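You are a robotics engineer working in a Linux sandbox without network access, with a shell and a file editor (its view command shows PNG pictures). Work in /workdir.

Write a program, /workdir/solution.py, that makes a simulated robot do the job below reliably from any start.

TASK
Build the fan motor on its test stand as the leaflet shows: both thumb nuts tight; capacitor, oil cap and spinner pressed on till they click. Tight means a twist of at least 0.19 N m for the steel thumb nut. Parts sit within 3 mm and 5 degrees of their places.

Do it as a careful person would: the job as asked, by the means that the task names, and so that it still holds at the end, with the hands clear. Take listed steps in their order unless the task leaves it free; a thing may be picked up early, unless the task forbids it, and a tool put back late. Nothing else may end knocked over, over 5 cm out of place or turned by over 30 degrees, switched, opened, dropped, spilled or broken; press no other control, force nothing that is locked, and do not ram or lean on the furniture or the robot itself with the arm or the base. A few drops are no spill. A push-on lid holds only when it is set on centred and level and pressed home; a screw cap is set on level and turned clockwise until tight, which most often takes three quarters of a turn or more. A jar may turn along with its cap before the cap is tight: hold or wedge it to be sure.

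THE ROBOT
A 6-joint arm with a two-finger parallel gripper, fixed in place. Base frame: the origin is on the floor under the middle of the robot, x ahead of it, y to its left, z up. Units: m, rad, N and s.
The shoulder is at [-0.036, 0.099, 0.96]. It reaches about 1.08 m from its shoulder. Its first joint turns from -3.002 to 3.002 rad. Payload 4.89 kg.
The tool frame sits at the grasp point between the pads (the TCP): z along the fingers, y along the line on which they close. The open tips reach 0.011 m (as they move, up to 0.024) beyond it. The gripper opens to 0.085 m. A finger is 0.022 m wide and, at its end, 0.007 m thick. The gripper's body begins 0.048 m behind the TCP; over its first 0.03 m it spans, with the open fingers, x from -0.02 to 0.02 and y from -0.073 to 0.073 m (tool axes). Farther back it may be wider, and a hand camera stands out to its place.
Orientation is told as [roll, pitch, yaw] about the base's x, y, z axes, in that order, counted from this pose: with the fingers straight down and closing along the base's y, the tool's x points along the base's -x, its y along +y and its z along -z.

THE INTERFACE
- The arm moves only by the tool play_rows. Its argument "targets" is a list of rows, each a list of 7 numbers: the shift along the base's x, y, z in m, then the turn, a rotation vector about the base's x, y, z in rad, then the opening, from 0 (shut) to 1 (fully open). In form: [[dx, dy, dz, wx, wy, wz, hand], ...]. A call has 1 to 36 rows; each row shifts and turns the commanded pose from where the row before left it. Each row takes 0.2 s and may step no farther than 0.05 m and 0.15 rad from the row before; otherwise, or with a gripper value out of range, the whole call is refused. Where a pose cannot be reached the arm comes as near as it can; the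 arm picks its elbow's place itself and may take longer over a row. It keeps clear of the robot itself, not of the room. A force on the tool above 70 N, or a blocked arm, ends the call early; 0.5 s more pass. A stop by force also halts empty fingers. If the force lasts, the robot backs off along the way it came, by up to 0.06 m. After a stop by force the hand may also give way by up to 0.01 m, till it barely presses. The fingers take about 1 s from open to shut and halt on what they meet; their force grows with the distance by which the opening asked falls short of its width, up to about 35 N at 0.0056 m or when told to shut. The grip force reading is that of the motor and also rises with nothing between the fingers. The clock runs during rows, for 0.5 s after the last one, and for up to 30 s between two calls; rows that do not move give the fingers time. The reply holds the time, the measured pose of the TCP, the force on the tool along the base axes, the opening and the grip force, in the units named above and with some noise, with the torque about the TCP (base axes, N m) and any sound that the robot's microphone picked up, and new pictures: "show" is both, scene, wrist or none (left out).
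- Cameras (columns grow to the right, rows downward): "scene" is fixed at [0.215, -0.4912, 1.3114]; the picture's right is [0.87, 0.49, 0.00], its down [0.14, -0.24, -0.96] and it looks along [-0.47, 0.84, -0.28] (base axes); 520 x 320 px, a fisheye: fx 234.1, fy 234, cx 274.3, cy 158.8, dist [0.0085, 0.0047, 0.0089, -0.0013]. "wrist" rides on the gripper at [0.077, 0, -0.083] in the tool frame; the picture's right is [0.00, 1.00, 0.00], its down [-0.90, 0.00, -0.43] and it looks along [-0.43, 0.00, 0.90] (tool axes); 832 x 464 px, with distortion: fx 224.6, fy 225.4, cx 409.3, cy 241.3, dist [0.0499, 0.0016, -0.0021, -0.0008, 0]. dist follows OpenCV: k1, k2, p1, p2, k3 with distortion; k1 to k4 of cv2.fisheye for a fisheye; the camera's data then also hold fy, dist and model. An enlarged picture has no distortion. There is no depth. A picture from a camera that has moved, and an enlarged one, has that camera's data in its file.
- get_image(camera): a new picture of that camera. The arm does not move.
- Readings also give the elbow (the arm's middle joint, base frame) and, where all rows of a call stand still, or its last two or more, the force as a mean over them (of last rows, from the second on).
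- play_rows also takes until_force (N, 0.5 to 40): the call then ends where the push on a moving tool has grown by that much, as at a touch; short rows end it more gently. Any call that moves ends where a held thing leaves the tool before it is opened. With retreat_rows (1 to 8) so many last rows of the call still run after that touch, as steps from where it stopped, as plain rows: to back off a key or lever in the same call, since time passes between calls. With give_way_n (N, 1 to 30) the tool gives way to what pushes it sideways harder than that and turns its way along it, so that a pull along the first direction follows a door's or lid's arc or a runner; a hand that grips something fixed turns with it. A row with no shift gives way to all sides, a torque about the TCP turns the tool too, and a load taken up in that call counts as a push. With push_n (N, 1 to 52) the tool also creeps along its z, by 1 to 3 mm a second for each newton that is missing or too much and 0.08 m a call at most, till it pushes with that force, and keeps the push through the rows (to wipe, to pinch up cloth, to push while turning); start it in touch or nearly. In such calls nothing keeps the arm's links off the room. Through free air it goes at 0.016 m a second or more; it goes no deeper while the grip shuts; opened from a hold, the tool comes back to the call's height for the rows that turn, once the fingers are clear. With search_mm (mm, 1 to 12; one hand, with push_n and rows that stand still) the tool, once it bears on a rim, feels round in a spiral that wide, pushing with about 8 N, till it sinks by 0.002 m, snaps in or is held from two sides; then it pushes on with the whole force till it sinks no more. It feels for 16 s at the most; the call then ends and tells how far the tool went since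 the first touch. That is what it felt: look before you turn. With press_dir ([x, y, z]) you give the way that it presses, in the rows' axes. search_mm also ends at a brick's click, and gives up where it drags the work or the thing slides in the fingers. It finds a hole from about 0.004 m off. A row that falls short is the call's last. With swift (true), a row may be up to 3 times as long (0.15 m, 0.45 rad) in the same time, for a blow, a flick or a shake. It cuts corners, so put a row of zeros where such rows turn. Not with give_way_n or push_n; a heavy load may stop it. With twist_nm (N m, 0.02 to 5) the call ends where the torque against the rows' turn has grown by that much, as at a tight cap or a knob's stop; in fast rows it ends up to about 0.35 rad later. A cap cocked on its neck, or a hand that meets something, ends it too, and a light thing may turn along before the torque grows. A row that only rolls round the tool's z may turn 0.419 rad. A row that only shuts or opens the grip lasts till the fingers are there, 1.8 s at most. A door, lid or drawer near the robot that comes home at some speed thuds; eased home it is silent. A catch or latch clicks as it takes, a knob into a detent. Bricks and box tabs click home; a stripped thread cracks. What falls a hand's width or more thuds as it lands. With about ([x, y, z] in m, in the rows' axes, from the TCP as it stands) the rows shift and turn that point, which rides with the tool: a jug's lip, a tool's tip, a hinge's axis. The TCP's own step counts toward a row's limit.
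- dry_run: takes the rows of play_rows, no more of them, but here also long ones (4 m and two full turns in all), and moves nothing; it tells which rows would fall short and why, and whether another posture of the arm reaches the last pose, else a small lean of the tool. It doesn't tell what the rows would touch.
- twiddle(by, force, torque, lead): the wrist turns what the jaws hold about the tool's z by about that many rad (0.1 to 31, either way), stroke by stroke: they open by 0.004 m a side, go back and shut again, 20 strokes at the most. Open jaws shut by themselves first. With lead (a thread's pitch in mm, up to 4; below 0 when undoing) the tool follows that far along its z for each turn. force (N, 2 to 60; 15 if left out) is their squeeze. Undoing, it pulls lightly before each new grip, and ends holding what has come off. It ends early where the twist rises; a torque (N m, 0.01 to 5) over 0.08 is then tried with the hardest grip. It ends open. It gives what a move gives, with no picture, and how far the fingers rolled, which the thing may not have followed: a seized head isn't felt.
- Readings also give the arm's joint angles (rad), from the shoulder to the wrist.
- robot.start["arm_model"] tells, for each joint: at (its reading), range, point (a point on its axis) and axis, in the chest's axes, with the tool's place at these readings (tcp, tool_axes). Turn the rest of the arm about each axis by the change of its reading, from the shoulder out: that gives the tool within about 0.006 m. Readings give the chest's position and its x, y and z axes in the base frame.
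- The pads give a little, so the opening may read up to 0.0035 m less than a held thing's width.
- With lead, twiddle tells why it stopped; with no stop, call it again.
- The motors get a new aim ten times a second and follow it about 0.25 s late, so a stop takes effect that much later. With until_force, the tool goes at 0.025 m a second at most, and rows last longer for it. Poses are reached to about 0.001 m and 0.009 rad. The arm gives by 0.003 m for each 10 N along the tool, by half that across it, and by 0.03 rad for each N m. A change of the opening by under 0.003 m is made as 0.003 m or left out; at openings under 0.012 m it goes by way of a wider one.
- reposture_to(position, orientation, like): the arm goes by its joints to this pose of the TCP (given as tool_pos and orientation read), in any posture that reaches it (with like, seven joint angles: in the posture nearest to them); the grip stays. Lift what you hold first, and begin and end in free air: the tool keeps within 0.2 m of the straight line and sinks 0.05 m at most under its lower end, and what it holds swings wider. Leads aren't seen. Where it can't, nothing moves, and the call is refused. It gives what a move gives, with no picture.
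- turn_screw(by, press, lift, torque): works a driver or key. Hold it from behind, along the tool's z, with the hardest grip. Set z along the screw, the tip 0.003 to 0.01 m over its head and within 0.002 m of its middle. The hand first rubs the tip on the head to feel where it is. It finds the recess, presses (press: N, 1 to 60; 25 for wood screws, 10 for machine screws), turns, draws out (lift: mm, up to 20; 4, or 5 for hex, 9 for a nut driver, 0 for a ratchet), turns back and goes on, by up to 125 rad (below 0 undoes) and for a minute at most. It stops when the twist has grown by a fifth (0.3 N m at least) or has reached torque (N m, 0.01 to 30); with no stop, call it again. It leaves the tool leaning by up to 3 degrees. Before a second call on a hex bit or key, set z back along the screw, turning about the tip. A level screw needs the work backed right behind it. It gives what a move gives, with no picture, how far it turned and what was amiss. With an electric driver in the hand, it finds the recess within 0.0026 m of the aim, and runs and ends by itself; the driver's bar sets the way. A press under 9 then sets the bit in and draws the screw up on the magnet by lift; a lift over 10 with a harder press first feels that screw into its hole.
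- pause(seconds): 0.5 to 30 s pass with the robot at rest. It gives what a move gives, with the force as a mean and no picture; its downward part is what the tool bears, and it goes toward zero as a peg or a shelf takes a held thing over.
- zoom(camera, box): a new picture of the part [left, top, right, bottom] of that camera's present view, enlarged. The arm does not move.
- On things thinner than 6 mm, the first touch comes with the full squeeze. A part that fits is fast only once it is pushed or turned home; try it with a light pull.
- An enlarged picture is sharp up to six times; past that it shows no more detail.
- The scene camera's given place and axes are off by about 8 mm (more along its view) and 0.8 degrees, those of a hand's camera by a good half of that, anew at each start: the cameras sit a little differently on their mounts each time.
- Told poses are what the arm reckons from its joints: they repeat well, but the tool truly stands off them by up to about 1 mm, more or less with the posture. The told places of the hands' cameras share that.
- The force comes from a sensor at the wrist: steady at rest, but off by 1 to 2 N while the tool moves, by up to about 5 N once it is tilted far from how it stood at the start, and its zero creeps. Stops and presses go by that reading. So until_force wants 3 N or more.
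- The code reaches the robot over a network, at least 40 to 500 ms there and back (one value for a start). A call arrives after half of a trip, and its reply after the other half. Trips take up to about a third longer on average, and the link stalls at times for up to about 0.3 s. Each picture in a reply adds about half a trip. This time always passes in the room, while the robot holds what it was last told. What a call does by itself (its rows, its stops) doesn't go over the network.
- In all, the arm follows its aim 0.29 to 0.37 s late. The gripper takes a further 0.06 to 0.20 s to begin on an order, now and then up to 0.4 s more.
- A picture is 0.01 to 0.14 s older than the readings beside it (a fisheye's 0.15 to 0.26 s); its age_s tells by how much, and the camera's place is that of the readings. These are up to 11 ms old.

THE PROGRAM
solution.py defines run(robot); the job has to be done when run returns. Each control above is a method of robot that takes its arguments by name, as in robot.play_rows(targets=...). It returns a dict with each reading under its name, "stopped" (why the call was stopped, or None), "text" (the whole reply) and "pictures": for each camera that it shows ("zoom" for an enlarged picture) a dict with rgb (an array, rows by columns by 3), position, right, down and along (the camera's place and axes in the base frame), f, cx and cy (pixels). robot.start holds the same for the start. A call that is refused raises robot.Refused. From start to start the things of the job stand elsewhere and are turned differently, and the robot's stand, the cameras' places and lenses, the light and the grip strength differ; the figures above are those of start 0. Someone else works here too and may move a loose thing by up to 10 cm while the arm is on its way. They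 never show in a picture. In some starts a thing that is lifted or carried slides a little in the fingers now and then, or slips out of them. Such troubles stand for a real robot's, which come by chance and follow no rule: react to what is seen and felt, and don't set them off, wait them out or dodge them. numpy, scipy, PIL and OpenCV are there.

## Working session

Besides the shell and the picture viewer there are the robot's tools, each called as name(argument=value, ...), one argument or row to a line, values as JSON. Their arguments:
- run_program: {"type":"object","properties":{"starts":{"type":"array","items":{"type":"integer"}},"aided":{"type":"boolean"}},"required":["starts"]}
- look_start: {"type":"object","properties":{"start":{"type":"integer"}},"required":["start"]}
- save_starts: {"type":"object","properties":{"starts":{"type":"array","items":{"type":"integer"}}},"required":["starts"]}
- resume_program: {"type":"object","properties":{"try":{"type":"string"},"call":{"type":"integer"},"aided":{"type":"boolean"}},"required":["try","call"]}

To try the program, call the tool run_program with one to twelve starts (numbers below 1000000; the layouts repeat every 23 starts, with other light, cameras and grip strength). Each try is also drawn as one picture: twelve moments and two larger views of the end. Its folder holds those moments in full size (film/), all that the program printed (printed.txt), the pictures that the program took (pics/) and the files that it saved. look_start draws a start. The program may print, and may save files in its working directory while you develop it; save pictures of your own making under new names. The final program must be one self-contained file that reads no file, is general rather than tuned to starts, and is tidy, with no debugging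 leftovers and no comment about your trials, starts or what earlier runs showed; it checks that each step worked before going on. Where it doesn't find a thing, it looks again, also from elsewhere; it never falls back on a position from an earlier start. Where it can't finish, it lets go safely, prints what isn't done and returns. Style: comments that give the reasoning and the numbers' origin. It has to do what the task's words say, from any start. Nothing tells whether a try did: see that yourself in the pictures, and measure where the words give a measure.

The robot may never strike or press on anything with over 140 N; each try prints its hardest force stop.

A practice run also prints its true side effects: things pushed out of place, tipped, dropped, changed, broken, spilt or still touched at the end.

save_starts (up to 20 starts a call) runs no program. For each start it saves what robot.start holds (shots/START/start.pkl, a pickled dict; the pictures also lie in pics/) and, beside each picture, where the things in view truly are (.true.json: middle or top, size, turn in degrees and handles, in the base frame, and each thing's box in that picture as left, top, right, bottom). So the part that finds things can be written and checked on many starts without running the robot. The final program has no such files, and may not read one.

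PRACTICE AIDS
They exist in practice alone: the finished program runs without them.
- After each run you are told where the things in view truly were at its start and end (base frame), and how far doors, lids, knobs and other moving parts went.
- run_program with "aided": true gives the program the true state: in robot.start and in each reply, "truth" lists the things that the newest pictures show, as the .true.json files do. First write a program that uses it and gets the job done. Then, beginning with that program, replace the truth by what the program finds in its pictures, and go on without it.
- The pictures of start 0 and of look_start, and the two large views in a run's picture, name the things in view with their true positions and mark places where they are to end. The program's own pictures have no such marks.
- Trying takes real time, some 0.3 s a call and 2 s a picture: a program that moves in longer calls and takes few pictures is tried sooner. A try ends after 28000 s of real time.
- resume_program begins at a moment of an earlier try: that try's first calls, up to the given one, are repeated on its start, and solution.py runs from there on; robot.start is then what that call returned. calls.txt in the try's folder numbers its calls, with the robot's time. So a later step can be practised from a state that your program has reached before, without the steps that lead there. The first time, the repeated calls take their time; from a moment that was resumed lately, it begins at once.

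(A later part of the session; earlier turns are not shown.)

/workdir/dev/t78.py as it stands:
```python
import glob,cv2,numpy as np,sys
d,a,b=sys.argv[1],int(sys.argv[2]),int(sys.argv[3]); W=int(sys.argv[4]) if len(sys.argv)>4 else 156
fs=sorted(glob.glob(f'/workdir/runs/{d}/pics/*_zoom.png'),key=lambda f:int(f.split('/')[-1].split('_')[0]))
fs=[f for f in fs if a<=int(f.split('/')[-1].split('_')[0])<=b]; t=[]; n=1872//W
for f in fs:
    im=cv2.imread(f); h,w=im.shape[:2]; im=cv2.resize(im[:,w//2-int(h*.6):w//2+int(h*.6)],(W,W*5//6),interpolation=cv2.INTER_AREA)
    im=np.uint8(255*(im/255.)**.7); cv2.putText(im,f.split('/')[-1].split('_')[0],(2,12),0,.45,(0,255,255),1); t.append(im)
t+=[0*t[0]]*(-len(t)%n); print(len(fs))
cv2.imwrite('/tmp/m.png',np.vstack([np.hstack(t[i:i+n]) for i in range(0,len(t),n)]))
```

View /tmp/m.png

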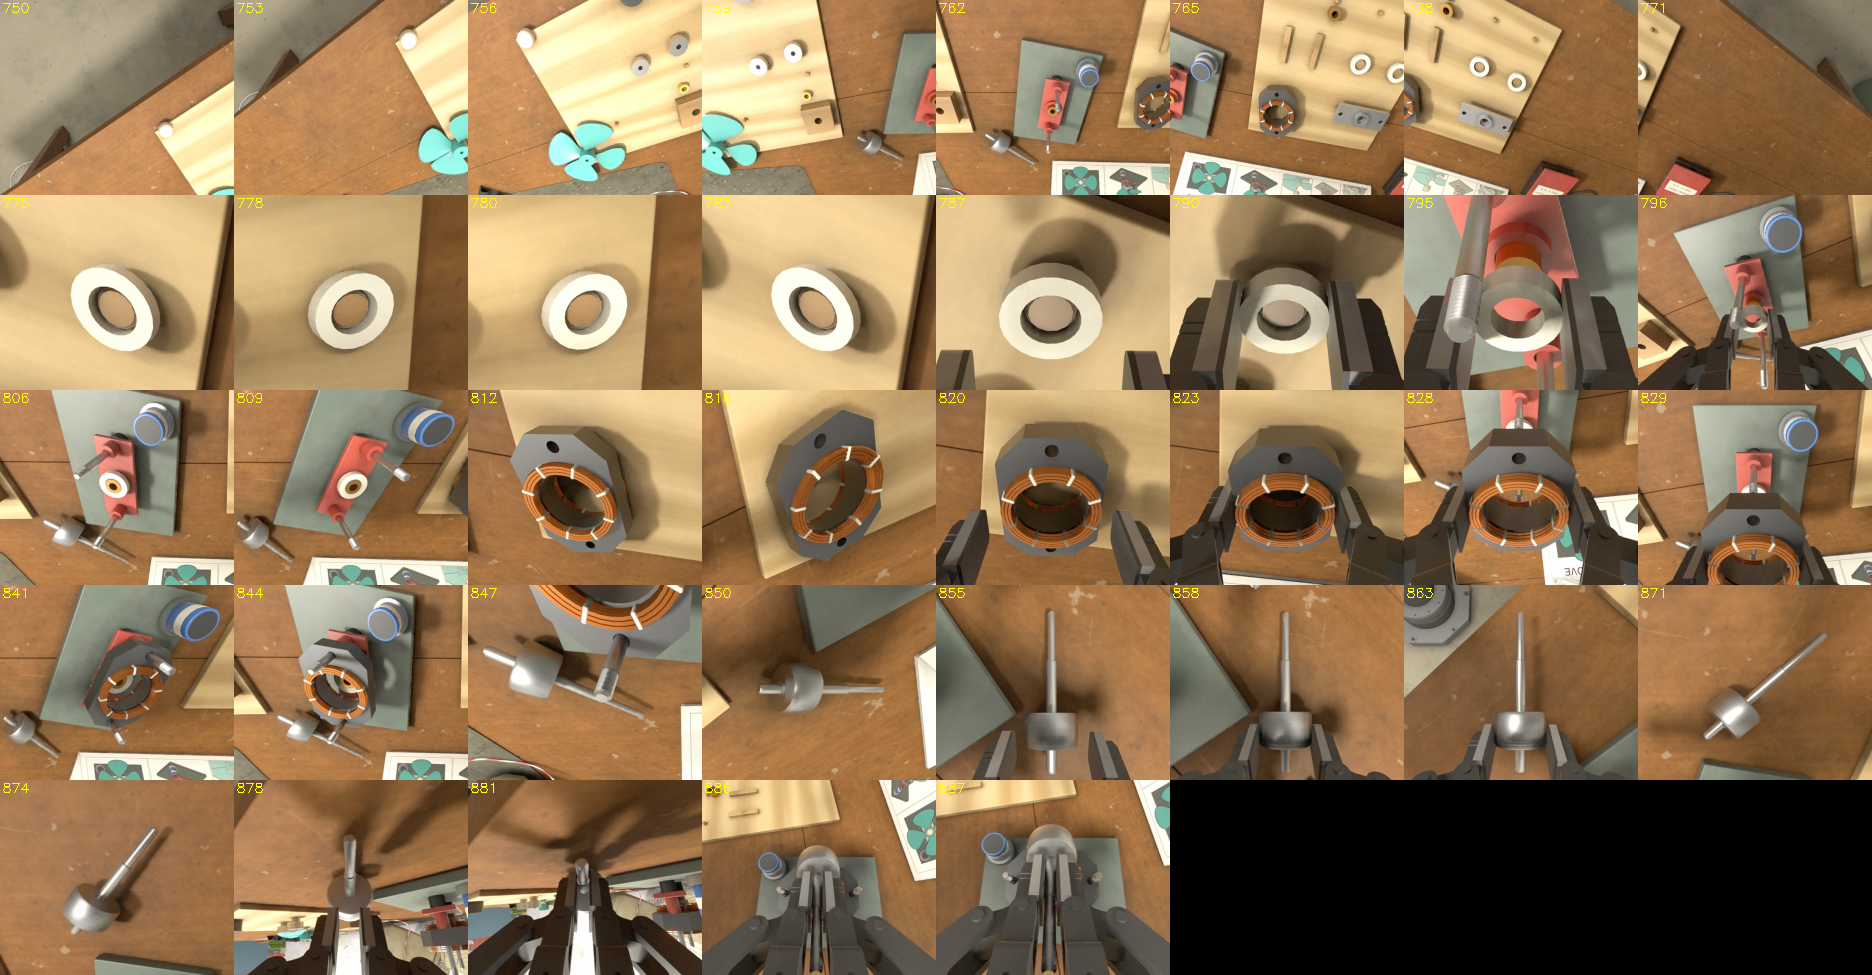

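```bash
cd /workdir && python3 dev/t78.py 045_start1046 880 1060 312; awk '$1>=815 && $1<=990' runs/045_start1046/calls.txt | awk '{printf "%s:%s%s ", $1,$2,($4=="zoom"?"Z":"")}'; ls runs/045_start1046/pics | tail -3; cat dev/replay.py
```

```text
14
815:1519.2Z 816:1528.8 817:1532.1 818:1533.8 819:1534.1Z 820:1536.9 821:1538.7 822:1539.0Z 823:1541.8 824:1544.3 825:1548.4 826:1550.0 827:1550.2Z 828:1551.0Z 829:1553.2 830:1554.9 831:1557.9 832:1559.6 833:1561.5 834:1563.4 835:1565.3 836:1567.3 837:1569.2 838:1571.1 839:1573.0 840:1575.0 841:1576.9 842:1578.8 843:1580.8 844:1582.9 845:1584.8 846:1586.8 847:1588.7 848:1590.6 849:1592.5 850:1594.4 851:1596.4 852:1598.3 853:1600.2 854:1602.1 855:1604.1 856:1606.0 857:1607.9 858:1609.8 859:1611.0 860:1612.5 861:1614.4 862:1616.3 863:1618.2 864:1620.1 865:1622.1 866:1624.0 867:1625.9 868:1627.8 869:1629.8 870:1631.7 871:1633.6 872:1634.7 873:1636.4 874:1638.5 875:1640.4 876:1642.3 877:1644.2 878:1646.2 879:1648.1 880:1650.0 881:1651.9 882:1653.9 883:1655.8 884:1657.7 885:1658.8 886:1660.6 887:1662.3 888:1664.2 889:1665.4 890:1667.2 891:1669.1 892:1670.3 893:1672.1 894:1674.0 895:1675.1 896:1677.0 897:1678.1 898:1680.0 899:1681.9 900:1683.8 901:1685.7 902:1687.7 903:1689.6 904:1691.5 905:1693.4 906:1694.5 907:1696.3 908:1697.8 909:1699.6 910:1701.5 911:1703.9 912:1708.4 913:1709.7 914:1710.0Z 915:1711.5 916:1713.9 917:1715.2 918:1715.5Z 919:1717.5 920:1718.8 921:1719.1Z 922:1720.9 923:1723.2 924:1724.7 925:1725.0Z 926:1726.7 927:1730.3 928:1732.2 929:1732.5Z 930:1736.9 931:1740.6 932:1740.9Z 933:1743.4 934:1744.8 935:1745.0Z 936:1751.2 937:1754.6 938:1756.5 939:1756.8Z 940:1759.6 941:1761.4 942:1761.7Z 943:1764.5 944:1766.6 945:1772.1 946:1773.6 947:1773.9Z 948:1774.8Z 949:1776.5 950:1778.1 951:1779.9 952:1781.8 953:1783.7 954:1785.6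 955:1787.6 956:1789.5 957:1791.4 958:1793.3 959:1799.1 960:1800.8 961:1802.7 962:1804.6 963:1806.6 964:1808.5 965:1810.4 966:1812.3 967:1814.3 968:1816.2 969:1818.1 970:1820.0 971:1822.0 972:1823.9 973:1825.8 974:1827.7 975:1829.7 976:1831.6 977:1833.5 978:1835.4 979:1837.4 980:1839.3 981:1841.0 982:1843.0 983:1844.9 984:1846.6 985:1848.5 986:1850.7 987:1852.3 988:1854.2 989:1856.1 990:1858.0 994_zoom.png
997_zoom.json
997_zoom.png
"""replays a traced run's replies to the current src: memory, time and drift of the commands"""
import sys,pickle,glob,time,os,resource,gc
d=sys.argv[1]; last=int(sys.argv[2])
import numpy as np
st,L=pickle.load(open(f'/workdir/runs/{d}/log.pkl','rb')); L=L[:last]
for c in L: c[2].pop('truth',None)
gc.collect(); r0=rss(); print('log',r0)
for f in sorted(glob.glob('/workdir/src/*.py')): exec(compile(open(f).read(),f,'exec'))
print('loaded %.0f'%rss())
files=sorted(glob.glob(f'/workdir/runs/{d}/pics/*_zoom.png'),key=lambda f:int(f.split('/')[-1].split('_')[0]))
class End(BaseException): pass
class R:
    start=st; n=0; z=0; worst=0
    class Refused(Exception): pass
    def __getattr__(s,name):
        def call(**kw):
            if R.n>=len(L): raise End
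            nm,k,r=L[R.n]; R.n+=1
            if nm!=name: print('diverged at',R.n); raise End
            if nm=='zoom':
                r=dict(r,pictures={'zoom':dict(r['pictures']['zoom'],rgb=cv2.imread(files[R.z])[...,::-1].copy())}); R.z+=1
            else:
                e=np.abs(np.sum(kw['targets'],0)-np.sum(k['targets'],0))[:3].max()*1e3
                if e>max(R.worst,.05): print('  call',R.n,'off %.2f mm'%e); R.worst=e
                if e>20: raise End
            return r
        return call
P={}; stack=[]
def hook(o,name):
    f=o[name] if isinstance(o,dict) else getattr(o,name)
    def g(*a,**k):
        if stack: stack[-1]=max(stack[-1],hwm())
        reset(); stack.append(0); t=time.process_time(); b=rss()
        try: return f(*a,**k)
        finally:
            h=max(stack.pop(),hwm()); p=P.setdefault(f.__qualname__,[0,0,0,0]); p[0]=max(p[0],h); p[1]=max(p[1],h-b); p[2]+=time.process_time()-t; p[3]+=1
            if stack: stack[-1]=max(stack[-1],h)
    o.__setitem__(name,g) if isinstance(o,dict) else setattr(o,name,g)
for n in 'calibrate match_bench scan best_move rough_cast cast_by_stand spot_stand'.split(): hook(globals(),n)
for c,ns in ((Search,'__init__ seeds slab complete'),(Ground,'__init__'),(Terrain,'__init__'),(Workplace,'survey take_stock inspect confirm seek look'),(Builder,'fit')):
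    for n in ns.split(): hook(c,n)
b=Builder(R())
try:
    b.work.survey(); print(' '.join('%s%d'%(t.kind.name.split()[-1][:3],100*t.support) for t in b.work.things)); s0=pickle.load(open(f'/workdir/runs/{d}/state0.pkl','rb')); E=inv(s0['work']['mount_error'])@b.work.mount_error; print('cal diff',E[:3,3]/MM,rotvec(E[:3,:3])*1e3,(b.work.bench-s0['work']['bench'])/MM); g=pickle.load(open(f'/workdir/runs/{d}/ground.pkl','rb')); print('ground diff',(abs(g[3]-b.work.ground.top)>.01).mean(),(g[2]!=b.work.ground.bare).mean()); b.work.take_stock(); b.work.inspect(); b.clear_stand()
    for s in STEPS: b.fit(s)
except End: pass
print('calls',R.n,'rss %.0f'%rss(),'cpu %.0f'%time.process_time())
for k,v in P.items(): print('%-22s peak %4.0f  own %4.0f  cpu %5.1f  n %d'%(k,*v))
```

View /tmp/m.png

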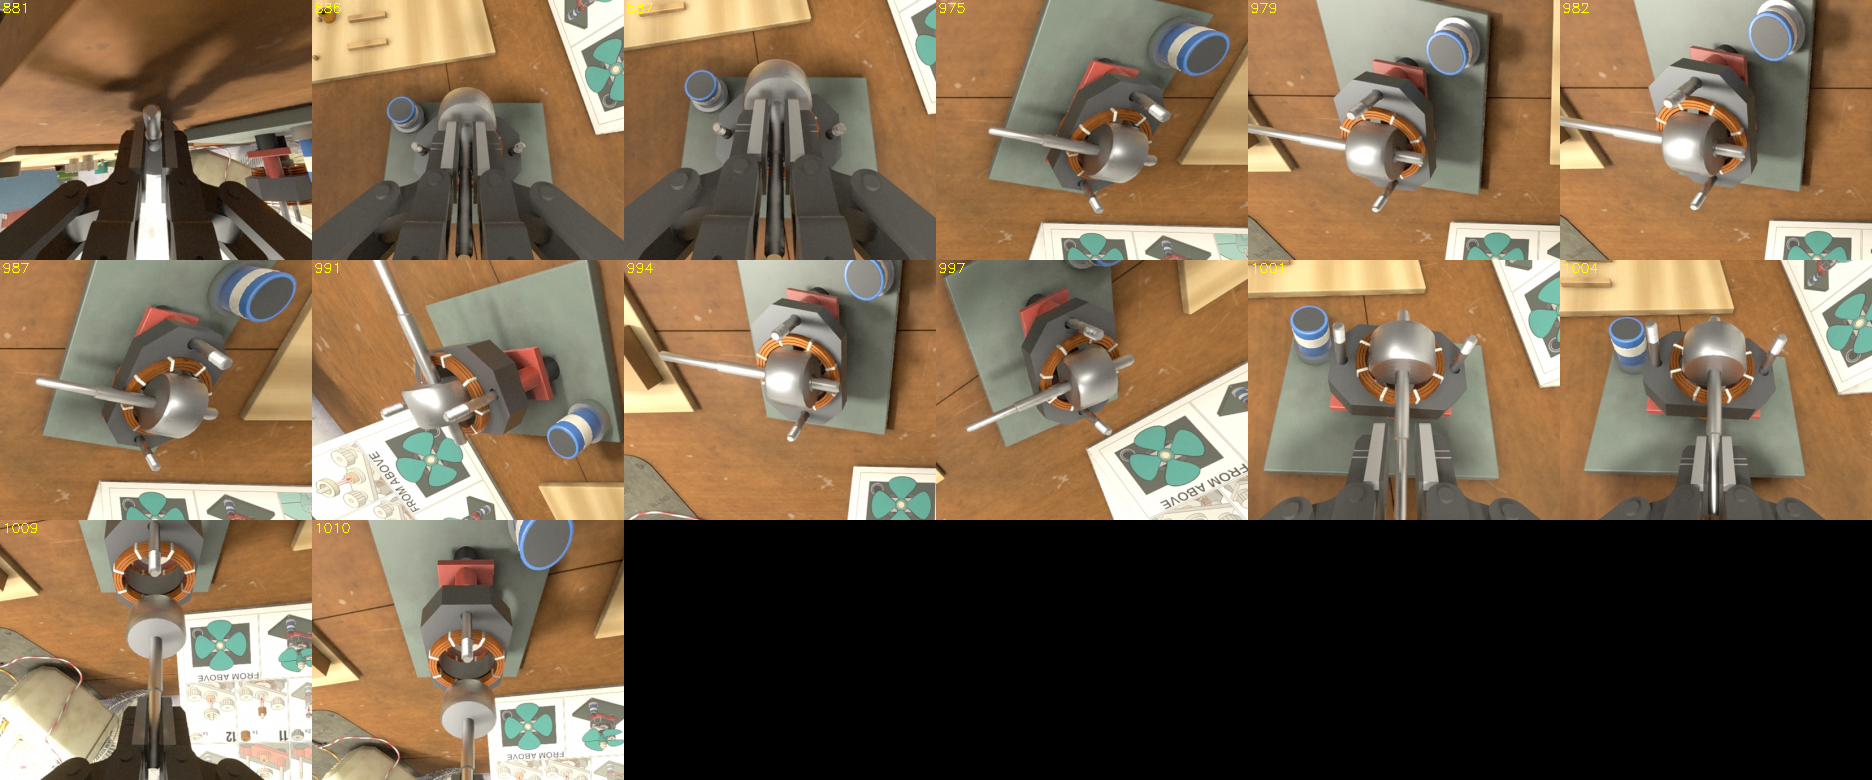

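```bash
cd /workdir && python3 dev/t78.py 045_start1046 1009 1150 312; awk '$1>=936 && $1<=1100' runs/045_start1046/calls.txt | awk '{printf "%s:%s%s ", $1,$2,($4=="zoom"?"Z":"")}'
```

```text
26
936:1751.2 937:1754.6 938:1756.5 939:1756.8Z 940:1759.6 941:1761.4 942:1761.7Z 943:1764.5 944:1766.6 945:1772.1 946:1773.6 947:1773.9Z 948:1774.8Z 949:1776.5 950:1778.1 951:1779.9 952:1781.8 953:1783.7 954:1785.6 955:1787.6 956:1789.5 957:1791.4 958:1793.3 959:1799.1 960:1800.8 961:1802.7 962:1804.6 963:1806.6 964:1808.5 965:1810.4 966:1812.3 967:1814.3 968:1816.2 969:1818.1 970:1820.0 971:1822.0 972:1823.9 973:1825.8 974:1827.7 975:1829.7 976:1831.6 977:1833.5 978:1835.4 979:1837.4 980:1839.3 981:1841.0 982:1843.0 983:1844.9 984:1846.6 985:1848.5 986:1850.7 987:1852.3 988:1854.2 989:1856.1 990:1858.0 991:1860.0 992:1861.9 993:1863.8 994:1865.7 995:1867.7 996:1869.6 997:1871.5 998:1873.4 999:1875.4 1000:1877.3 1001:1879.2 1002:1881.1 1003:1883.1 1004:1885.0 1005:1886.9 1006:1888.8 1007:1890.8 1008:1892.7 1009:1894.6 1010:1896.1 1011:1897.8 1012:1899.5 1013:1901.8 1014:1904.2 1015:1905.5 1016:1905.8Z 1017:1907.3 1018:1909.6 1019:1911.0 1020:1911.3Z 1021:1913.4 1022:1914.7 1023:1915.0Z 1024:1916.7 1025:1919.1 1026:1920.6 1027:1920.9Z 1028:1922.4 1029:1925.9 1030:1927.9 1031:1928.2Z 1032:1932.7 1033:1936.5 1034:1936.8Z 1035:1939.3 1036:1940.6 1037:1940.9Z 1038:1943.5 1039:1945.2 1040:1945.5Z 1041:1947.0 1042:1949.9 1043:1950.2Z 1044:1952.1 1045:1956.1 1046:1956.4Z 1047:1962.3 1048:1964.8 1049:1965.1Z 1050:1987.0 1051:1991.6 1052:1991.9Z 1053:1993.8 1054:1996.3 1055:1996.6Z 1056:1999.9 1057:2003.5 1058:2003.7Z 1059:2005.2 1060:2007.7 1061:2008.0Z 1062:2011.0 1063:2014.8 1064:2015.1Z 1065:2017.4 1066:2018.7 1067:2019.0Z 1068:2021.5 1069:2022.8 1070:2023.1Z 1071:2025.6 1072:2027.0 1073:2027.2Z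 1074:2029.8 1075:2031.1 1076:2031.4Z 1077:2032.9 1078:2034.7 1079:2035.0Z 1080:2037.3 1081:2037.5Z 1082:2039.9 1083:2040.2Z 1084:2042.5 1085:2042.8Z 1086:2045.3 1087:2046.6 1088:2046.9Z 1089:2049.2 1090:2049.5Z 1091:2051.0 1092:2052.7 1093:2053.0Z 1094:2055.4 1095:2056.7 1096:2057.0Z 1097:2058.5 1098:2060.6 1099:2060.9Z 1100:2062.4 
```

View /tmp/m.png

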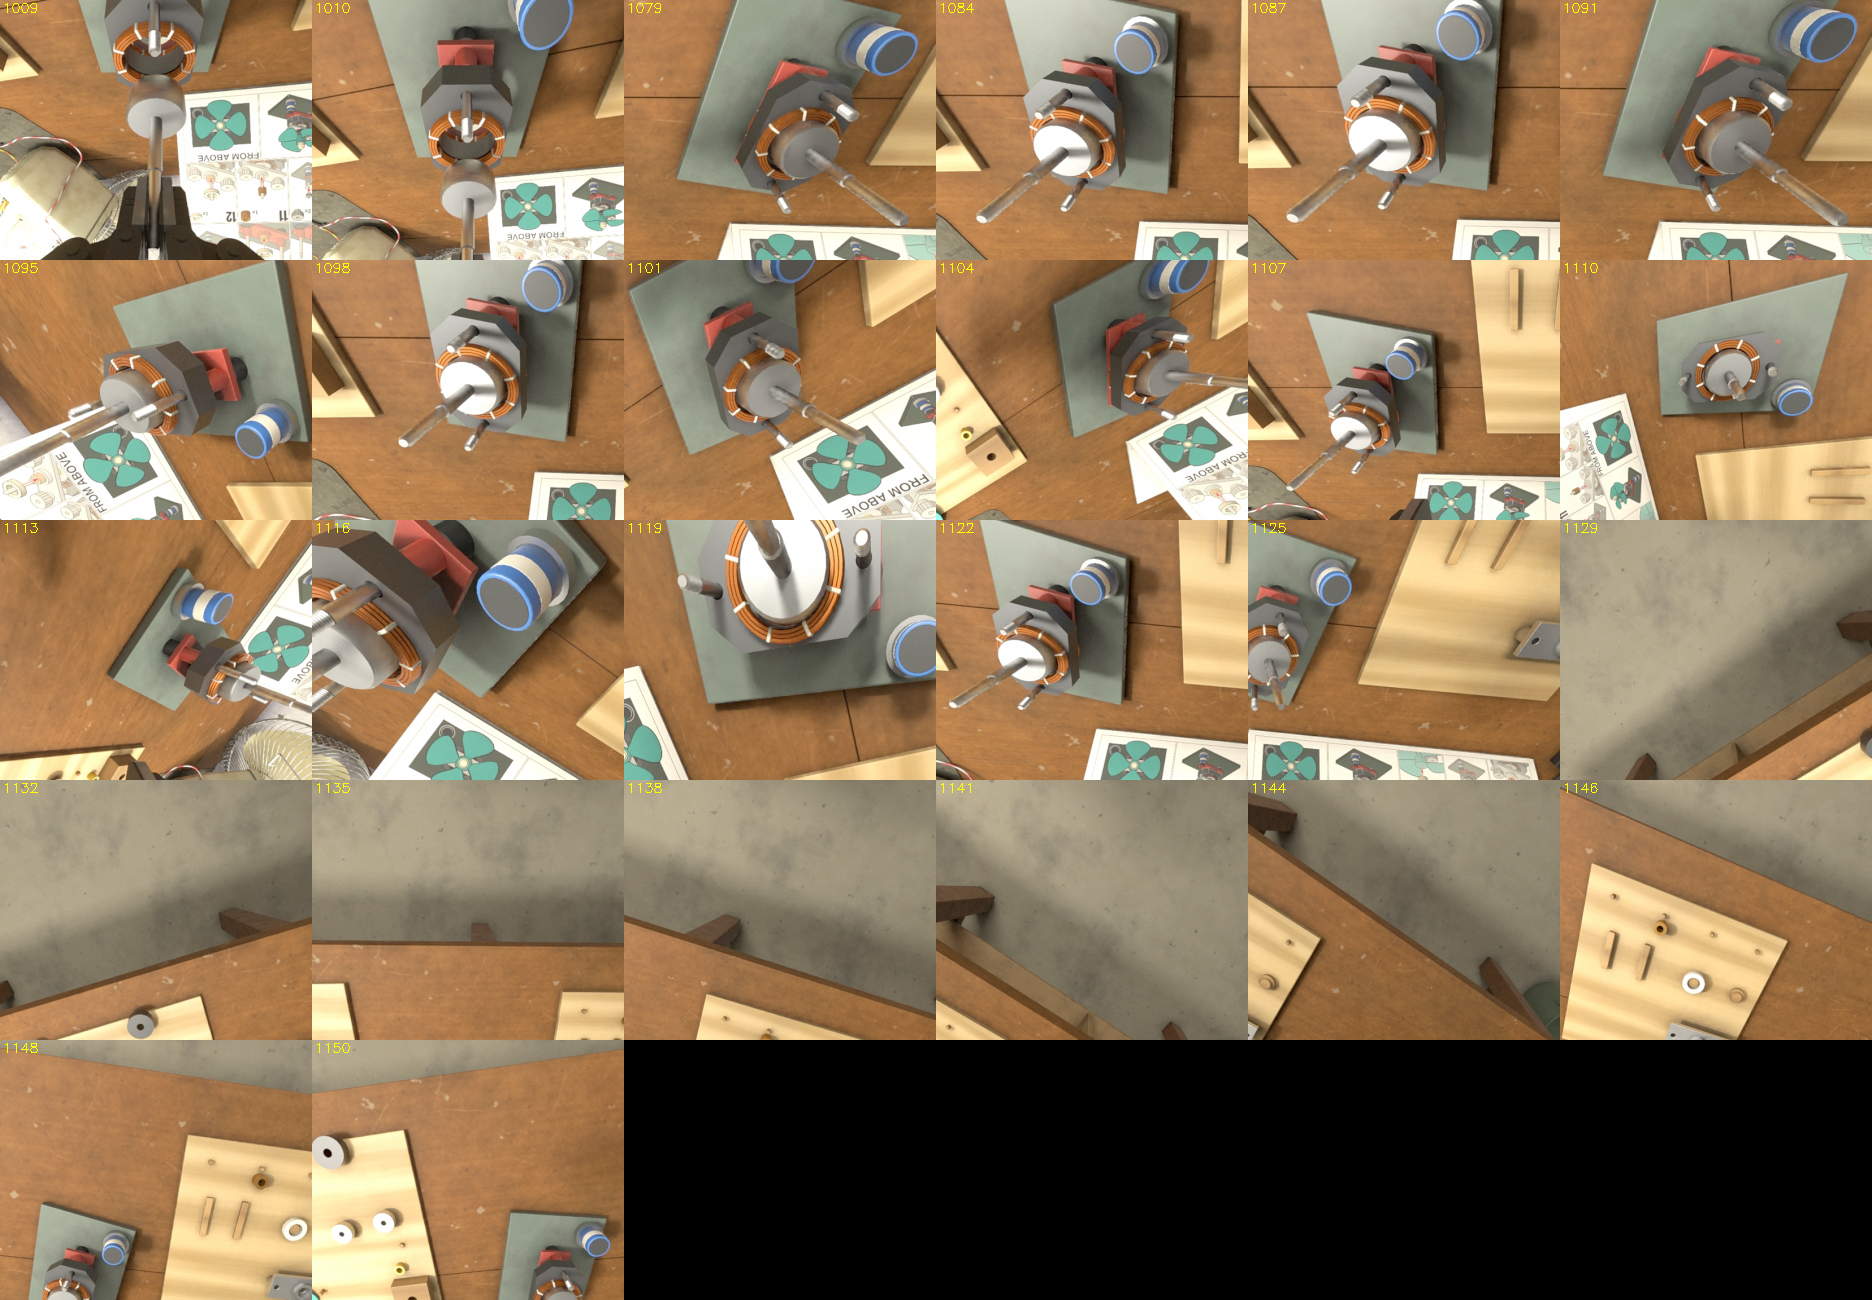

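```bash
cd /workdir; cat src/30_camera.py src/40_shape.py
```

```text
# ---------------------------------------------------------------- the camera

def told_pose(picture):
    axes = np.array([picture["right"], picture["down"], picture["along"]]).T
    return pose(turn(rotvec(axes)), picture["position"])


class View:
    """One enlarged picture: a pinhole camera without distortion.

    told is the camera's pose if it sat on the hand as it should. screens are (shape, pose)
    pairs that stand before this view alone: the fingers.
    """

    def __init__(self, picture, told, mount_error, screens=()):
        self.rgb, self.f, self.screens = picture["rgb"], picture["f"], screens
        self.centre = np.array([picture["cx"], picture["cy"]])
        self.size = np.array(self.rgb.shape[1::-1])
        self.told, self.pose = told, told @ mount_error

    @property
    def eye(self):
        return self.pose[:3, 3]

    @property
    @lru_cache(maxsize=8)    # each takes 5 MB, and few fits use more views than that
    def tone(self):
        """The smoothed picture on a near-logarithmic scale: edges count alike in shade and light."""
        return np.log(cv2.GaussianBlur(self.rgb.astype(np.float32), (0, 0), 0.9) + 40)

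    def project(self, points):
        q = (points - self.eye) @ self.pose[:3, :3]
        return q[..., :2] / np.maximum(q[..., 2:], 1e-3) * self.f + self.centre

    def shows(self, pixels, margin=2):
        return ((pixels > margin) & (pixels < self.size - 1 - margin)).all(-1)

    def ray(self, pixels):
        flat = (np.asarray(pixels, float) - self.centre) / self.f
        return unit(np.concatenate([flat, np.ones_like(flat[..., :1])], -1) @ self.pose[:3, :3].T)

    def on_level(self, pixels, z):
        ray = self.ray(pixels)
        return self.eye + ray * ((z - self.eye[2]) / ray[..., 2])[..., None]

    def scale(self, point):
        """Pixels per metre at a point."""
        return self.f / ((point - self.eye) @ self.pose[:3, 2])

    def from_above(self, image, grid, z, border=0):
        """An image of this view laid out on a grid at height z."""
        lens = np.array([[self.f, 0, self.centre[0]], [0, self.f, self.centre[1]], [0, 0, 1]])
        plane = np.diag([grid.cell, grid.cell, 0.0])
        plane[:, 2] = np.r_[grid.origin, z] - self.eye
        return cv2.warpPerspective(image, lens @ self.pose[:3, :3].T @ plane, grid.shape[::-1],
                                   flags=cv2.INTER_LINEAR | cv2.WARP_INVERSE_MAP,
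                                   borderValue=(border,) * 4)

    def footprint(self, z):
        return self.on_level(np.array([[0, 0], [1, 0], [1, 1], [0, 1]]) * self.size, z)[:, :2]


class Grid:
    """Square cells over a level rectangle; rows run along y."""

    def __init__(self, low, high, cell):
        self.origin, self.cell = np.array(low[:2], float), cell
        self.shape = tuple(int(n) for n in np.ceil((np.array(high[:2]) - self.origin) / cell)[::-1])

    def cells(self, points):
        return (np.asarray(points)[..., :2] - self.origin) / self.cell

    def points(self, cells, z):
        flat = self.origin + np.asarray(cells) * self.cell
        return np.concatenate([flat, np.full_like(flat[..., :1], z)], -1)

    def window(self, points):
        """The part of the grid round some points, and its slices in the whole."""
        low, high = (np.clip(v, 0, self.shape[::-1]).astype(int) for v in (
            self.cells(points).min(0) - 1, self.cells(points).max(0) + 2))
        part = Grid(self.points(low, 0), self.points(high - 0.5, 0), self.cell)
        return part, (slice(low[1], high[1]), slice(low[0], high[0]))

    def read(self, image, points):
        cells = np.clip(np.rint(self.cells(points)).astype(int), 0, np.array(self.shape[::-1]) - 1)
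        return image[cells[..., 1], cells[..., 0]]


def sample(image, pixels):
    """Bilinear samples at an (m, n, 2) array of pixels."""
    return cv2.remap(image, pixels.astype(np.float32), None, cv2.INTER_LINEAR,
                     borderMode=cv2.BORDER_REPLICATE)


def peak_offset(before, peak, after):
    return 0.5 * (before - after) / np.minimum(before - 2 * peak + after, -1e-9)


def match_bench(views, masks, z, radius, most):
    """Pairs of pixels that show the same mark on the bench top, found in views laid flat:
    within a radius of each other, and at most so many for each two views."""
    half, cell = 13, 0.6 * MM
    reach = int(radius / cell)
    flats = []
    for view, mask in zip(views, masks):
        middle = view.on_level(view.size / 2, z)
        grid = Grid(np.round(middle / cell) * cell - 450 * cell, middle + 450 * cell, cell)
        grey = view.from_above(view.tone.mean(2), grid, z)
        # Marks on parts and boards are bolder than the wood's, but they lie at other heights.
        bare = cv2.blur(np.float32(view.from_above(mask, grid, z)), (2 * half + 7,) * 2) > 0.85
        valid = cv2.erode(np.uint8(grey > 3.6), np.ones((2 * half + 15,) * 2), borderValue=0) & bare
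        grey = np.clip(cv2.GaussianBlur(grey, (0, 0), 1.3) - cv2.GaussianBlur(grey, (0, 0), 5), -0.04, 0.04)
        corners = cv2.goodFeaturesToTrack(grey, 260, 0.001, 16, mask=valid, blockSize=9)
        flats.append((grid, np.pad(np.int8(grey / 0.04 * 127), half + reach), valid,
                      np.zeros((0, 2), int) if corners is None else corners[:, 0].astype(int)))
    pairs = []
    for i, (grid, grey, _, corners) in enumerate(flats):
        for j, (other_grid, other, valid, _) in enumerate(flats[:i]):
            points = grid.points(corners, z)
            shared = other_grid.read(valid, points) > 0
            found = []
            for (x, y), point in list(zip(corners[shared] + reach, points[shared]))[:most]:
                u, v = np.rint(other_grid.cells(point)).astype(int)
                size = 2 * half + 1
                fit = cv2.matchTemplate(np.float32(other[v:v + size + 2 * reach, u:u + size + 2 * reach]),
                                        np.float32(grey[y:y + size, x:x + size]), cv2.TM_CCOEFF_NORMED)
                _, best, _, (a, b) = cv2.minMaxLoc(fit)
                if best > 0.72 and 0 < min(a, b) and max(a, b) < 2 * reach:
                    fine = [peak_offset(*fit[b, a - 1:a + 2]), peak_offset(*fit[b - 1:b + 2, a])]
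                    found.append((point, other_grid.points(np.add([u + a, v + b], fine) - reach, z)))
            if len(found) >= 4:
                here, there = np.array(found).transpose(1, 0, 2)
                pairs.append((i, j, views[i].project(here), views[j].project(there)))
    return pairs


def calibrate(views, masks, z):
    """Finds how the camera really sits on the hand, and the height of the bench, which masks show.

    Marks on the bench top must fall together from all views. Each view may also be off
    a little by itself, since the arm's own reckoning varies with its posture.
    """
    x = np.zeros(7 + 6 * len(views))
    x[6] = z
    slack = np.r_[[8 * MM] * 3, [0.015] * 3, 0.05, ([0.15 * MM] * 3 + [0.0004] * 3) * len(views)]

    def small_move(v):
        return pose(turn(v[3:6]), v[:3])

    def landing(k, pixels):
        view = views[k]
        points, ray = view.on_level(pixels, x[6]), view.ray(pixels)
        slope = ray[:, :2] / ray[:, 2:]
        axes = view.pose[:3, :3].T
        moves = np.concatenate([np.broadcast_to(axes, (len(ray), 3, 3)),
                                np.cross(axes, (points - view.eye)[:, None])], 1)
        J = np.zeros((len(ray), 2, len(x)))
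        J[..., :6] = np.swapaxes(moves[..., :2] - moves[..., 2:] * slope[:, None], 1, 2)
        J[..., 6], J[..., 7 + 6 * k:13 + 6 * k] = slope, J[..., :6]
        return points[:, :2], J

    for radius, most, tolerances in ((24, 16, (8, 5, 3, 2, 1.5, 1)), (3, 40, (0.7, 0.4, 0.25, 0.2))):
        pairs = match_bench(views, masks, x[6], radius * MM, most)
        if len(pairs) < 10:
            raise Mishap("the bench top shows too few marks to calibrate the camera")
        for tolerance in tolerances:
            H, g = np.diag(slack ** -2.0), -(x - z * (np.arange(len(x)) == 6)) / slack ** 2
            for i, j, here, there in pairs:
                (a, Ja), (b, Jb) = landing(i, here), landing(j, there)
                miss = np.linalg.norm(a - b, axis=1) / (tolerance * MM)
                w = np.repeat(1 / (1 + miss ** 2) ** 2, 2) / (1.5 * tolerance * MM) ** 2
                J = (Ja - Jb).reshape(-1, len(x))
                H += (J.T * w) @ J
                g += (J.T * w) @ (b - a).ravel()
            x += np.linalg.solve(H, g)
            for k, view in enumerate(views):
                view.pose = view.told @ small_move(x) @ small_move(x[7 + 6 * k:])
    return small_move(x), x[6]


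# -------------------------------------------------------------------- shapes

def circle(r, z, x=0.0, count=48):
    return np.array([x, 0, z]) + r * heading(np.arange(count + 1) * 2 * np.pi / count)


def octagon(length, width, chamfer=0.0):
    a, b = length / 2, width / 2
    half = [(a, chamfer - b), (a, b - chamfer), (a - chamfer, b), (chamfer - a, b)]
    half = np.array(half if chamfer else half[:2])
    return np.vstack([half, -half])


def beads(line, spacing, least=1):
    """Evenly spaced points along a polyline, and the stretch of line that each stands for."""
    run = np.r_[0, np.cumsum(np.linalg.norm(np.diff(line, axis=0), axis=1))]
    marks = np.linspace(0, run[-1], 2 * max(int(np.ceil(run[-1] / spacing)), least) + 1)
    points = np.stack([np.interp(marks, run, line[:, k]) for k in range(3)], -1)
    return points[1::2], np.diff(points[::2], axis=0)


class Shape:
    """A thing as upright tubes (x, y, radius, low, high), convex blocks (outline, low, high),
    a dome (radius, low, high) and further lines that show on it; given in mm, kept in m."""

    def __init__(self, tubes=(), blocks=(), dome=None, lines=(), sheets=()):
        self.tubes = np.reshape(tubes, (-1, 5)) * MM
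        self.blocks = [(outline * MM, low * MM, high * MM) for outline, low, high in blocks]
        self.dome = None if dome is None else np.array(dome) * MM
        self.sheets = [sheet * MM for sheet in sheets]
        lines = [line * MM for line in lines] + self.sheets
        for x, y, r, low, high in self.tubes:
            lines += [circle(r, z) + [x, y, 0] for z in ((low,) if dome else (low, high))]
        for outline, low, high in self.blocks:
            for a, b in zip(outline, np.roll(outline, -1, 0)):
                corners = np.array([[*a, low], [*b, low], [*b, high], [*a, high]])
                lines += [corners[:2], corners[1:3], corners[2:]]
        self.skin, self.sparse = self.cover(2 * MM), self.cover(4 * MM)
        low, high = self.skin.min(0), self.skin.max(0)
        self.height, self.middle = high[2], (low + high) / 2
        self.radius = np.linalg.norm(self.skin - self.middle, axis=1).max()
        self.spacing = np.clip(self.radius / 9, 1.2 * MM, 4 * MM)
        marks = [beads(line, self.spacing, min(len(line) // 3, 16)) for line in lines]
        self.points, self.along = map(np.vstack, zip(*marks))
        self.axes = [beads(np.array([[x, y, low], [x, y, high]]), self.spacing)
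                     for x, y, _, low, high in self.tubes]

    def cover(self, spacing):
        """Points all over the surface."""
        def hull(rim, low, high):
            rings = [rim * [1, 1, 0] + z * UP for z in
                     np.linspace(low, high, int((high - low) / spacing) + 2)]
            return [beads(ring, spacing)[0] for ring in rings] + lid(rings[0]) + lid(rings[-1])

        def lid(rim):
            middle = rim[:-1].mean(0)
            count = int(np.linalg.norm(rim - middle, axis=1).max() / spacing) + 1
            return [beads(middle + (rim - middle) * k / count, spacing)[0]
                    for k in range(1, count + 1)]

        points = [ring for sheet in self.sheets for ring in lid(sheet)]
        for x, y, r, low, high in self.tubes:
            points += hull(circle(r, 0) + [x, y, 0], low, high)
        for outline, low, high in self.blocks:
            points += hull(np.pad(np.vstack([outline, outline[:1]]), ((0, 0), (0, 1))), low, high)
        if self.dome is not None:
            r, low, high = self.dome
            points += [beads(circle(r * np.cos(a), low + (high - low) * np.sin(a)), spacing)[0]
                       for a in np.linspace(0.2, 1.5, 7)]
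        return np.vstack(points)

    def edges(self, eye):
        """Points and stretches of the edges seen from an eye; hidden ones have no length."""
        eye = eye[..., None, :]
        lead = eye.shape[:-2]
        points, along = [self.points], [self.along]
        for (x, y, r, _, _), (up, stretch) in zip(self.tubes, self.axes):
            dx, dy = eye[..., 0] - x, eye[..., 1] - y
            graze = np.arccos(np.minimum(r / np.hypot(dx, dy), 1))
            points += [up + r * heading(np.arctan2(dy, dx) + side * graze) for side in (-1, 1)]
            along += [stretch] * 2
        if self.dome is not None:
            r, low, high = self.dome
            size = np.array([r, r, high - low])
            sight = (eye - low * UP) / size
            far = np.linalg.norm(sight, axis=-1, keepdims=True)
            axes = np.swapaxes(frame(sight[..., 0, :], np.array([0.6, 0.8, 0.01])), -1, -2)
            rim, stretch = (v @ axes * np.sqrt(1 - far ** -2) for v in beads(circle(1, 0), 0.13))
            rim = rim + sight / far ** 2
            points.append(rim * size + low * UP)
            along.append(stretch * size * (rim[..., 2:] > 0))
        points, along = (np.concatenate([np.broadcast_to(p, lead + p.shape[-2:]) for p in part], -2)
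                         for part in (points, along))
        return points, along * ~self.hides(points, eye)[..., None]

    def contains(self, points, grow):
        """Whether each point lies within the tubes and blocks, grown by so much."""
        z, inside = points[..., 2], np.zeros(points.shape[:-1], bool)
        for x, y, r, low, high in self.tubes:
            inside |= (np.hypot(points[..., 0] - x, points[..., 1] - y) < r + grow) & (
                z > low - grow) & (z < high + grow)
        for outline, low, high in self.blocks:
            normals = unit(np.roll(outline, -1, 0) - outline)[:, ::-1] * [1, -1]
            inside |= (points[..., :2] @ normals.T < dot(outline, normals) + grow).all(-1) & (
                z > low - grow) & (z < high + grow)
        return inside

    def hides(self, points, eye, skin=0.15 * MM):
        """Whether the line from each point to the eye runs through the shape."""
        x, y, z = np.moveaxis(points, -1, 0)
        dx, dy, dz = np.moveaxis(eye - points, -1, 0) + 1e-9
        hidden = np.zeros(dx.shape, bool)

        def crosses(low, high, enter, leave):
            a, b = (low + skin - z) / dz, (high - skin - z) / dz
            return (np.maximum(np.maximum(np.minimum(a, b), enter), 0)
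                    < np.minimum(np.minimum(np.maximum(a, b), leave), 1))

        for cx, cy, r, low, high in self.tubes:
            a, b = dx * dx + dy * dy, (x - cx) * dx + (y - cy) * dy
            half = np.sqrt(np.maximum(b * b - a * ((x - cx) ** 2 + (y - cy) ** 2 - (r - skin) ** 2), 0))
            hidden |= crosses(low, high, (-b - half) / a, (-b + half) / a)
        for outline, low, high in self.blocks:
            enter, leave = 0.0, 1.0
            for corner, (ey, ex) in zip(outline, unit(np.roll(outline, -1, 0) - outline) * [-1, 1]):
                rate = dx * ex + dy * ey
                t = ((corner[0] - x) * ex + (corner[1] - y) * ey - skin) / rate
                enter = np.maximum(enter, np.where(rate < 0, t, 0))
                leave = np.minimum(leave, np.where(rate > 0, t, 1))
            hidden |= crosses(low, high, enter, leave)
        return hidden


def hidden(view, points, screens):
    """Which points the fingers or some (shape, pose) pairs hide in a view."""
    return np.any([np.zeros(len(points), bool)] + [
        shape.hides(apply(inv(T), points), at(inv(T), view.eye)) for shape, T in (*screens, *view.screens)], 0)


def visible_edges(view, shape, T, screens=()):
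    """The edges that a view shows, in the shape's own frame."""
    points, along = shape.edges(at(inv(T), view.eye))
    shown = along.any(1) & view.shows(view.project(apply(T, points)), -10)
    if shown.any():
        shown[shown] = ~hidden(view, apply(T, points[shown]), screens)
    return points[shown], along[shown]


def outline_in(view, T, points, along):
    """Edges in a view: their points, pixels, normals and lengths in pixels."""
    pixels = view.project(apply(T, points))
    run = (view.project(apply(T, points + 0.01 * along)) - pixels) * 100
    length = np.linalg.norm(run, axis=-1) * view.shows(pixels)
    return apply(T, points), pixels, unit(run[..., ::-1] * [-1, 1]), length


def nearest_edge(view, pixels, normals, reach):
    """Along each normal: how many pixels off the likeliest edge lies, and how clear it is (0..1)."""
    offsets = np.arange(-reach - 2, reach + 3.0)
    line = pixels[:, None] + offsets[:, None] * normals[:, None]
    left, middle, right = (sample(view.tone, line + k * normals[:, None, ::-1] * [-1, 1])
                           for k in (-2, 0, 2))
    tone = (left + middle + right) / 3
    across = np.linalg.norm(tone[:, 3:-1] - tone[:, 1:-3], axis=2)
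    along = np.linalg.norm((right - left)[:, 2:-2], axis=2) / 2
    # Grain makes steps of up to 0.025; an edge more than some 25 degrees askew is another one.
    clear = np.clip((across - 0.025) / 0.1, 0, 1) * np.clip(2.5 - 4 * along / (across + 1e-6), 0, 1)
    # The edge's place is read on the plain scale; the logarithm would draw it to the dark side.
    slope = np.linalg.norm(np.exp(tone[:, 2:]) - np.exp(tone[:, :-2]), axis=2)
    clear *= (slope[:, 1:-1] >= slope[:, :-2]) & (slope[:, 1:-1] > slope[:, 2:])
    best = (clear * np.exp(-(offsets[2:-2] / reach) ** 2)).argmax(1)
    rows = np.arange(len(best))
    fine = peak_offset(*(slope[rows, best + k] for k in range(3)))
    return best - reach + np.clip(fine, -0.5, 0.5), clear[rows, best]


def fit_edges(shape, T, views, reach=3 * MM, stiffness=None, screens=(), rounds=7):
    """Draws a pose onto the edges in the views; returns it with the edges' support.

    stiffness holds the pose to its start: one over the expected error, for three shifts and
    three turns in the base frame. screens are (shape, pose) pairs that may hide it.
    The support is the share of its edges that the views bear out.
    """
    hold = np.diag([1 / 0.03] * 3 + [1 / 0.5] * 3) if stiffness is None else stiffness
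    hold = hold.T @ hold
    moved = np.zeros(6)
    for k, band in enumerate(np.r_[np.geomspace(reach, 0.5 * MM, rounds - 1), 0.5 * MM]):
        if k % 4 == 0:
            edges = [visible_edges(view, shape, T, screens) for view in views]
        centre = at(T, shape.middle)
        terms, found, total = [], 0.0, 0.0
        for view, shown in zip(views, edges):
            if len(shown[0]) < 8:
                continue
            outline = outline_in(view, T, *shown)
            points, pixels, normals, length = (v[outline[3] > 0.3] for v in outline)
            if len(points) < 8:
                continue
            scale = view.scale(centre)
            width = max(band * scale, 2.0)
            off, clear = nearest_edge(view, pixels, normals, int(np.ceil(width)))
            flat = (pixels - view.centre) / view.f
            pull = np.c_[normals, -dot(normals, flat)] @ view.pose[:3, :3].T * view.scale(points)[:, None]
            terms.append((np.c_[pull, np.cross(points - centre, pull)], off, clear * length, width, scale))
            found += np.sum(length / scale * clear * np.exp(-(off / (0.6 * width)) ** 2))
            total += np.sum(length / scale)
        step = np.zeros(6)
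        for _ in range(4):
            H, g = hold.copy(), -hold @ moved
            for J, off, weight, width, scale in terms:
                # Each edge point counts as good to 0.5 mm for each millimetre of its length.
                w = weight / (1 + ((off - J @ step) / (0.35 * width)) ** 2) / scale ** 3 / (0.5 * MM) ** 2 / MM
                H += (J.T * w) @ J
                g += (J.T * w) @ off
            step = np.linalg.solve(H, g)
        moved += step
        T = pose(turn(step[3:]), centre + step[:3]) @ shift(*-centre) @ T
    # A few stray edges must not vouch for a thing that is all but hidden.
    return T, found / max(total, 0.035 * len(views))


def play_of(shape, T, pivot, shifts, turns):
    """The stiffness for fit_edges of a pose that may be off by these shifts, and by these
    rotation vectors about a pivot, and hardly in any other way."""
    lever = at(T, shape.middle) - pivot
    moves = np.array([[*s, 0, 0, 0] for s in shifts] + [[*np.cross(t, lever), *t] for t in turns])
    return np.linalg.inv(np.linalg.cholesky(moves.T @ moves + np.diag([0.1 * MM] * 3 + [0.002] * 3) ** 2))


def edge_responses(view, centre, cell, half):
    """Around a point, at one pixel to the cell: how clearly an edge runs each of eight ways."""
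    k = 1 / (cell * view.scale(centre))
    corner = view.project(centre) - half / k
    tone = cv2.GaussianBlur(view.tone, (0, 0), 0.4 / k) if k < 0.7 else view.tone
    tone = cv2.warpAffine(tone, k * np.c_[np.eye(2), -corner], (2 * half + 1,) * 2,
                          borderMode=cv2.BORDER_REPLICATE)
    gx, gy = (cv2.Sobel(tone, cv2.CV_32F, *d) / 4 for d in ((1, 0), (0, 1)))
    xx, xy, yy = dot(gx, gx), dot(gx, gy), dot(gy, gy)
    clear = np.clip((np.sqrt(xx + yy) - 0.04) / 0.14, 0, 1)
    maps = []
    for c, s, _ in heading(np.arange(8) * np.pi / 8):
        share = (c * c * xx + 2 * c * s * xy + s * s * yy) / (xx + yy + 1e-9)
        found = np.float32(clear * share ** 6)
        maps.append(0.4 * found + 0.6 * cv2.dilate(found, np.ones((3, 3))))
    return np.uint8(255 * np.array(maps)), corner, k


def scan(shape, turns, core, centre, span, views, keep=4, floor=-np.inf):
    """Tries a shape in all these turns, with its core anywhere within span of a centre and
    nothing of it well below a floor."""
    cell = np.clip(shape.radius / 18, 0.8 * MM, 3 * MM)
    steps = int(np.ceil(span / cell))
    offsets = cell * np.mgrid[(slice(-steps, steps + 1),) * 3].reshape(3, -1).T
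    offsets = offsets[np.linalg.norm(offsets, axis=1) <= 1.05 * steps * cell]
    poses = pose(turns, centre - turns @ core)
    reach, place, best = steps + 2, [], []
    half = int(1.3 * (shape.radius + np.linalg.norm(core - shape.middle)) / cell) + reach
    responses = [edge_responses(view, centre, cell, half) for view in views]
    for lot in np.array_split(poses, len(poses) // 100 + 1):
        scores = np.zeros((len(lot), len(offsets)), np.float32)
        for view, (maps, corner, k) in zip(views, responses):
            patches = np.lib.stride_tricks.sliding_window_view(maps, (2 * reach + 1,) * 2, (1, 2))
            moves = (view.project(centre + offsets) - view.project(centre)) * k
            du, dv = np.clip(np.rint(moves).astype(int) + reach, 0, 2 * reach).T
            _, pixels, normals, length = outline_in(view, lot, *shape.edges(at(inv(lot), view.eye)))
            # Each outline is thinned to 64 points, evenly by length.
            run = np.cumsum(length, axis=1)
            picks = (run[:, None] < run[:, -1:, None] * (np.arange(64)[:, None] + 0.5) / 64).sum(2)
            pixels, normals = (np.take_along_axis(v, picks[..., None], 1) for v in (pixels, normals))
            way = np.rint(np.arctan2(normals[..., 1], normals[..., 0]) * 8 / np.pi).astype(int) % 8
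            u, v = np.clip(np.rint((pixels - corner) * k).astype(int) - reach, 0, 2 * (half - reach)).T
            share = patches[way, v.T, u.T].sum(1, dtype=np.uint16)[:, dv, du] / (64 * 255)
            scores += (share - 0.25) * np.sqrt(run[:, -1:] * k)
        lowest = (lot[:, 2, :3] @ shape.sparse.T).min(1) + lot[:, 2, 3]
        scores[lowest[:, None] + offsets[:, 2] < floor - 2 * MM - shape.radius / 12] = -np.inf
        place.append(scores.argmax(1))
        best.append(scores.max(1))
    place, best = np.concatenate(place), np.concatenate(best)
    poses[:, :3, 3] += offsets[place]
    probes = apply(poses, shape.middle + shape.radius * np.array([[0, 0, 0], [1, 0, 0], [0, 0, 1]]))
    chosen = []
    while len(chosen) < keep and np.isfinite(best).any():
        chosen.append(best.argmax())
        best[np.linalg.norm(probes - probes[chosen[-1]], axis=2).max(1) < min(0.4 * shape.radius, 0.01)] = -np.inf
    return poses[chosen]
```

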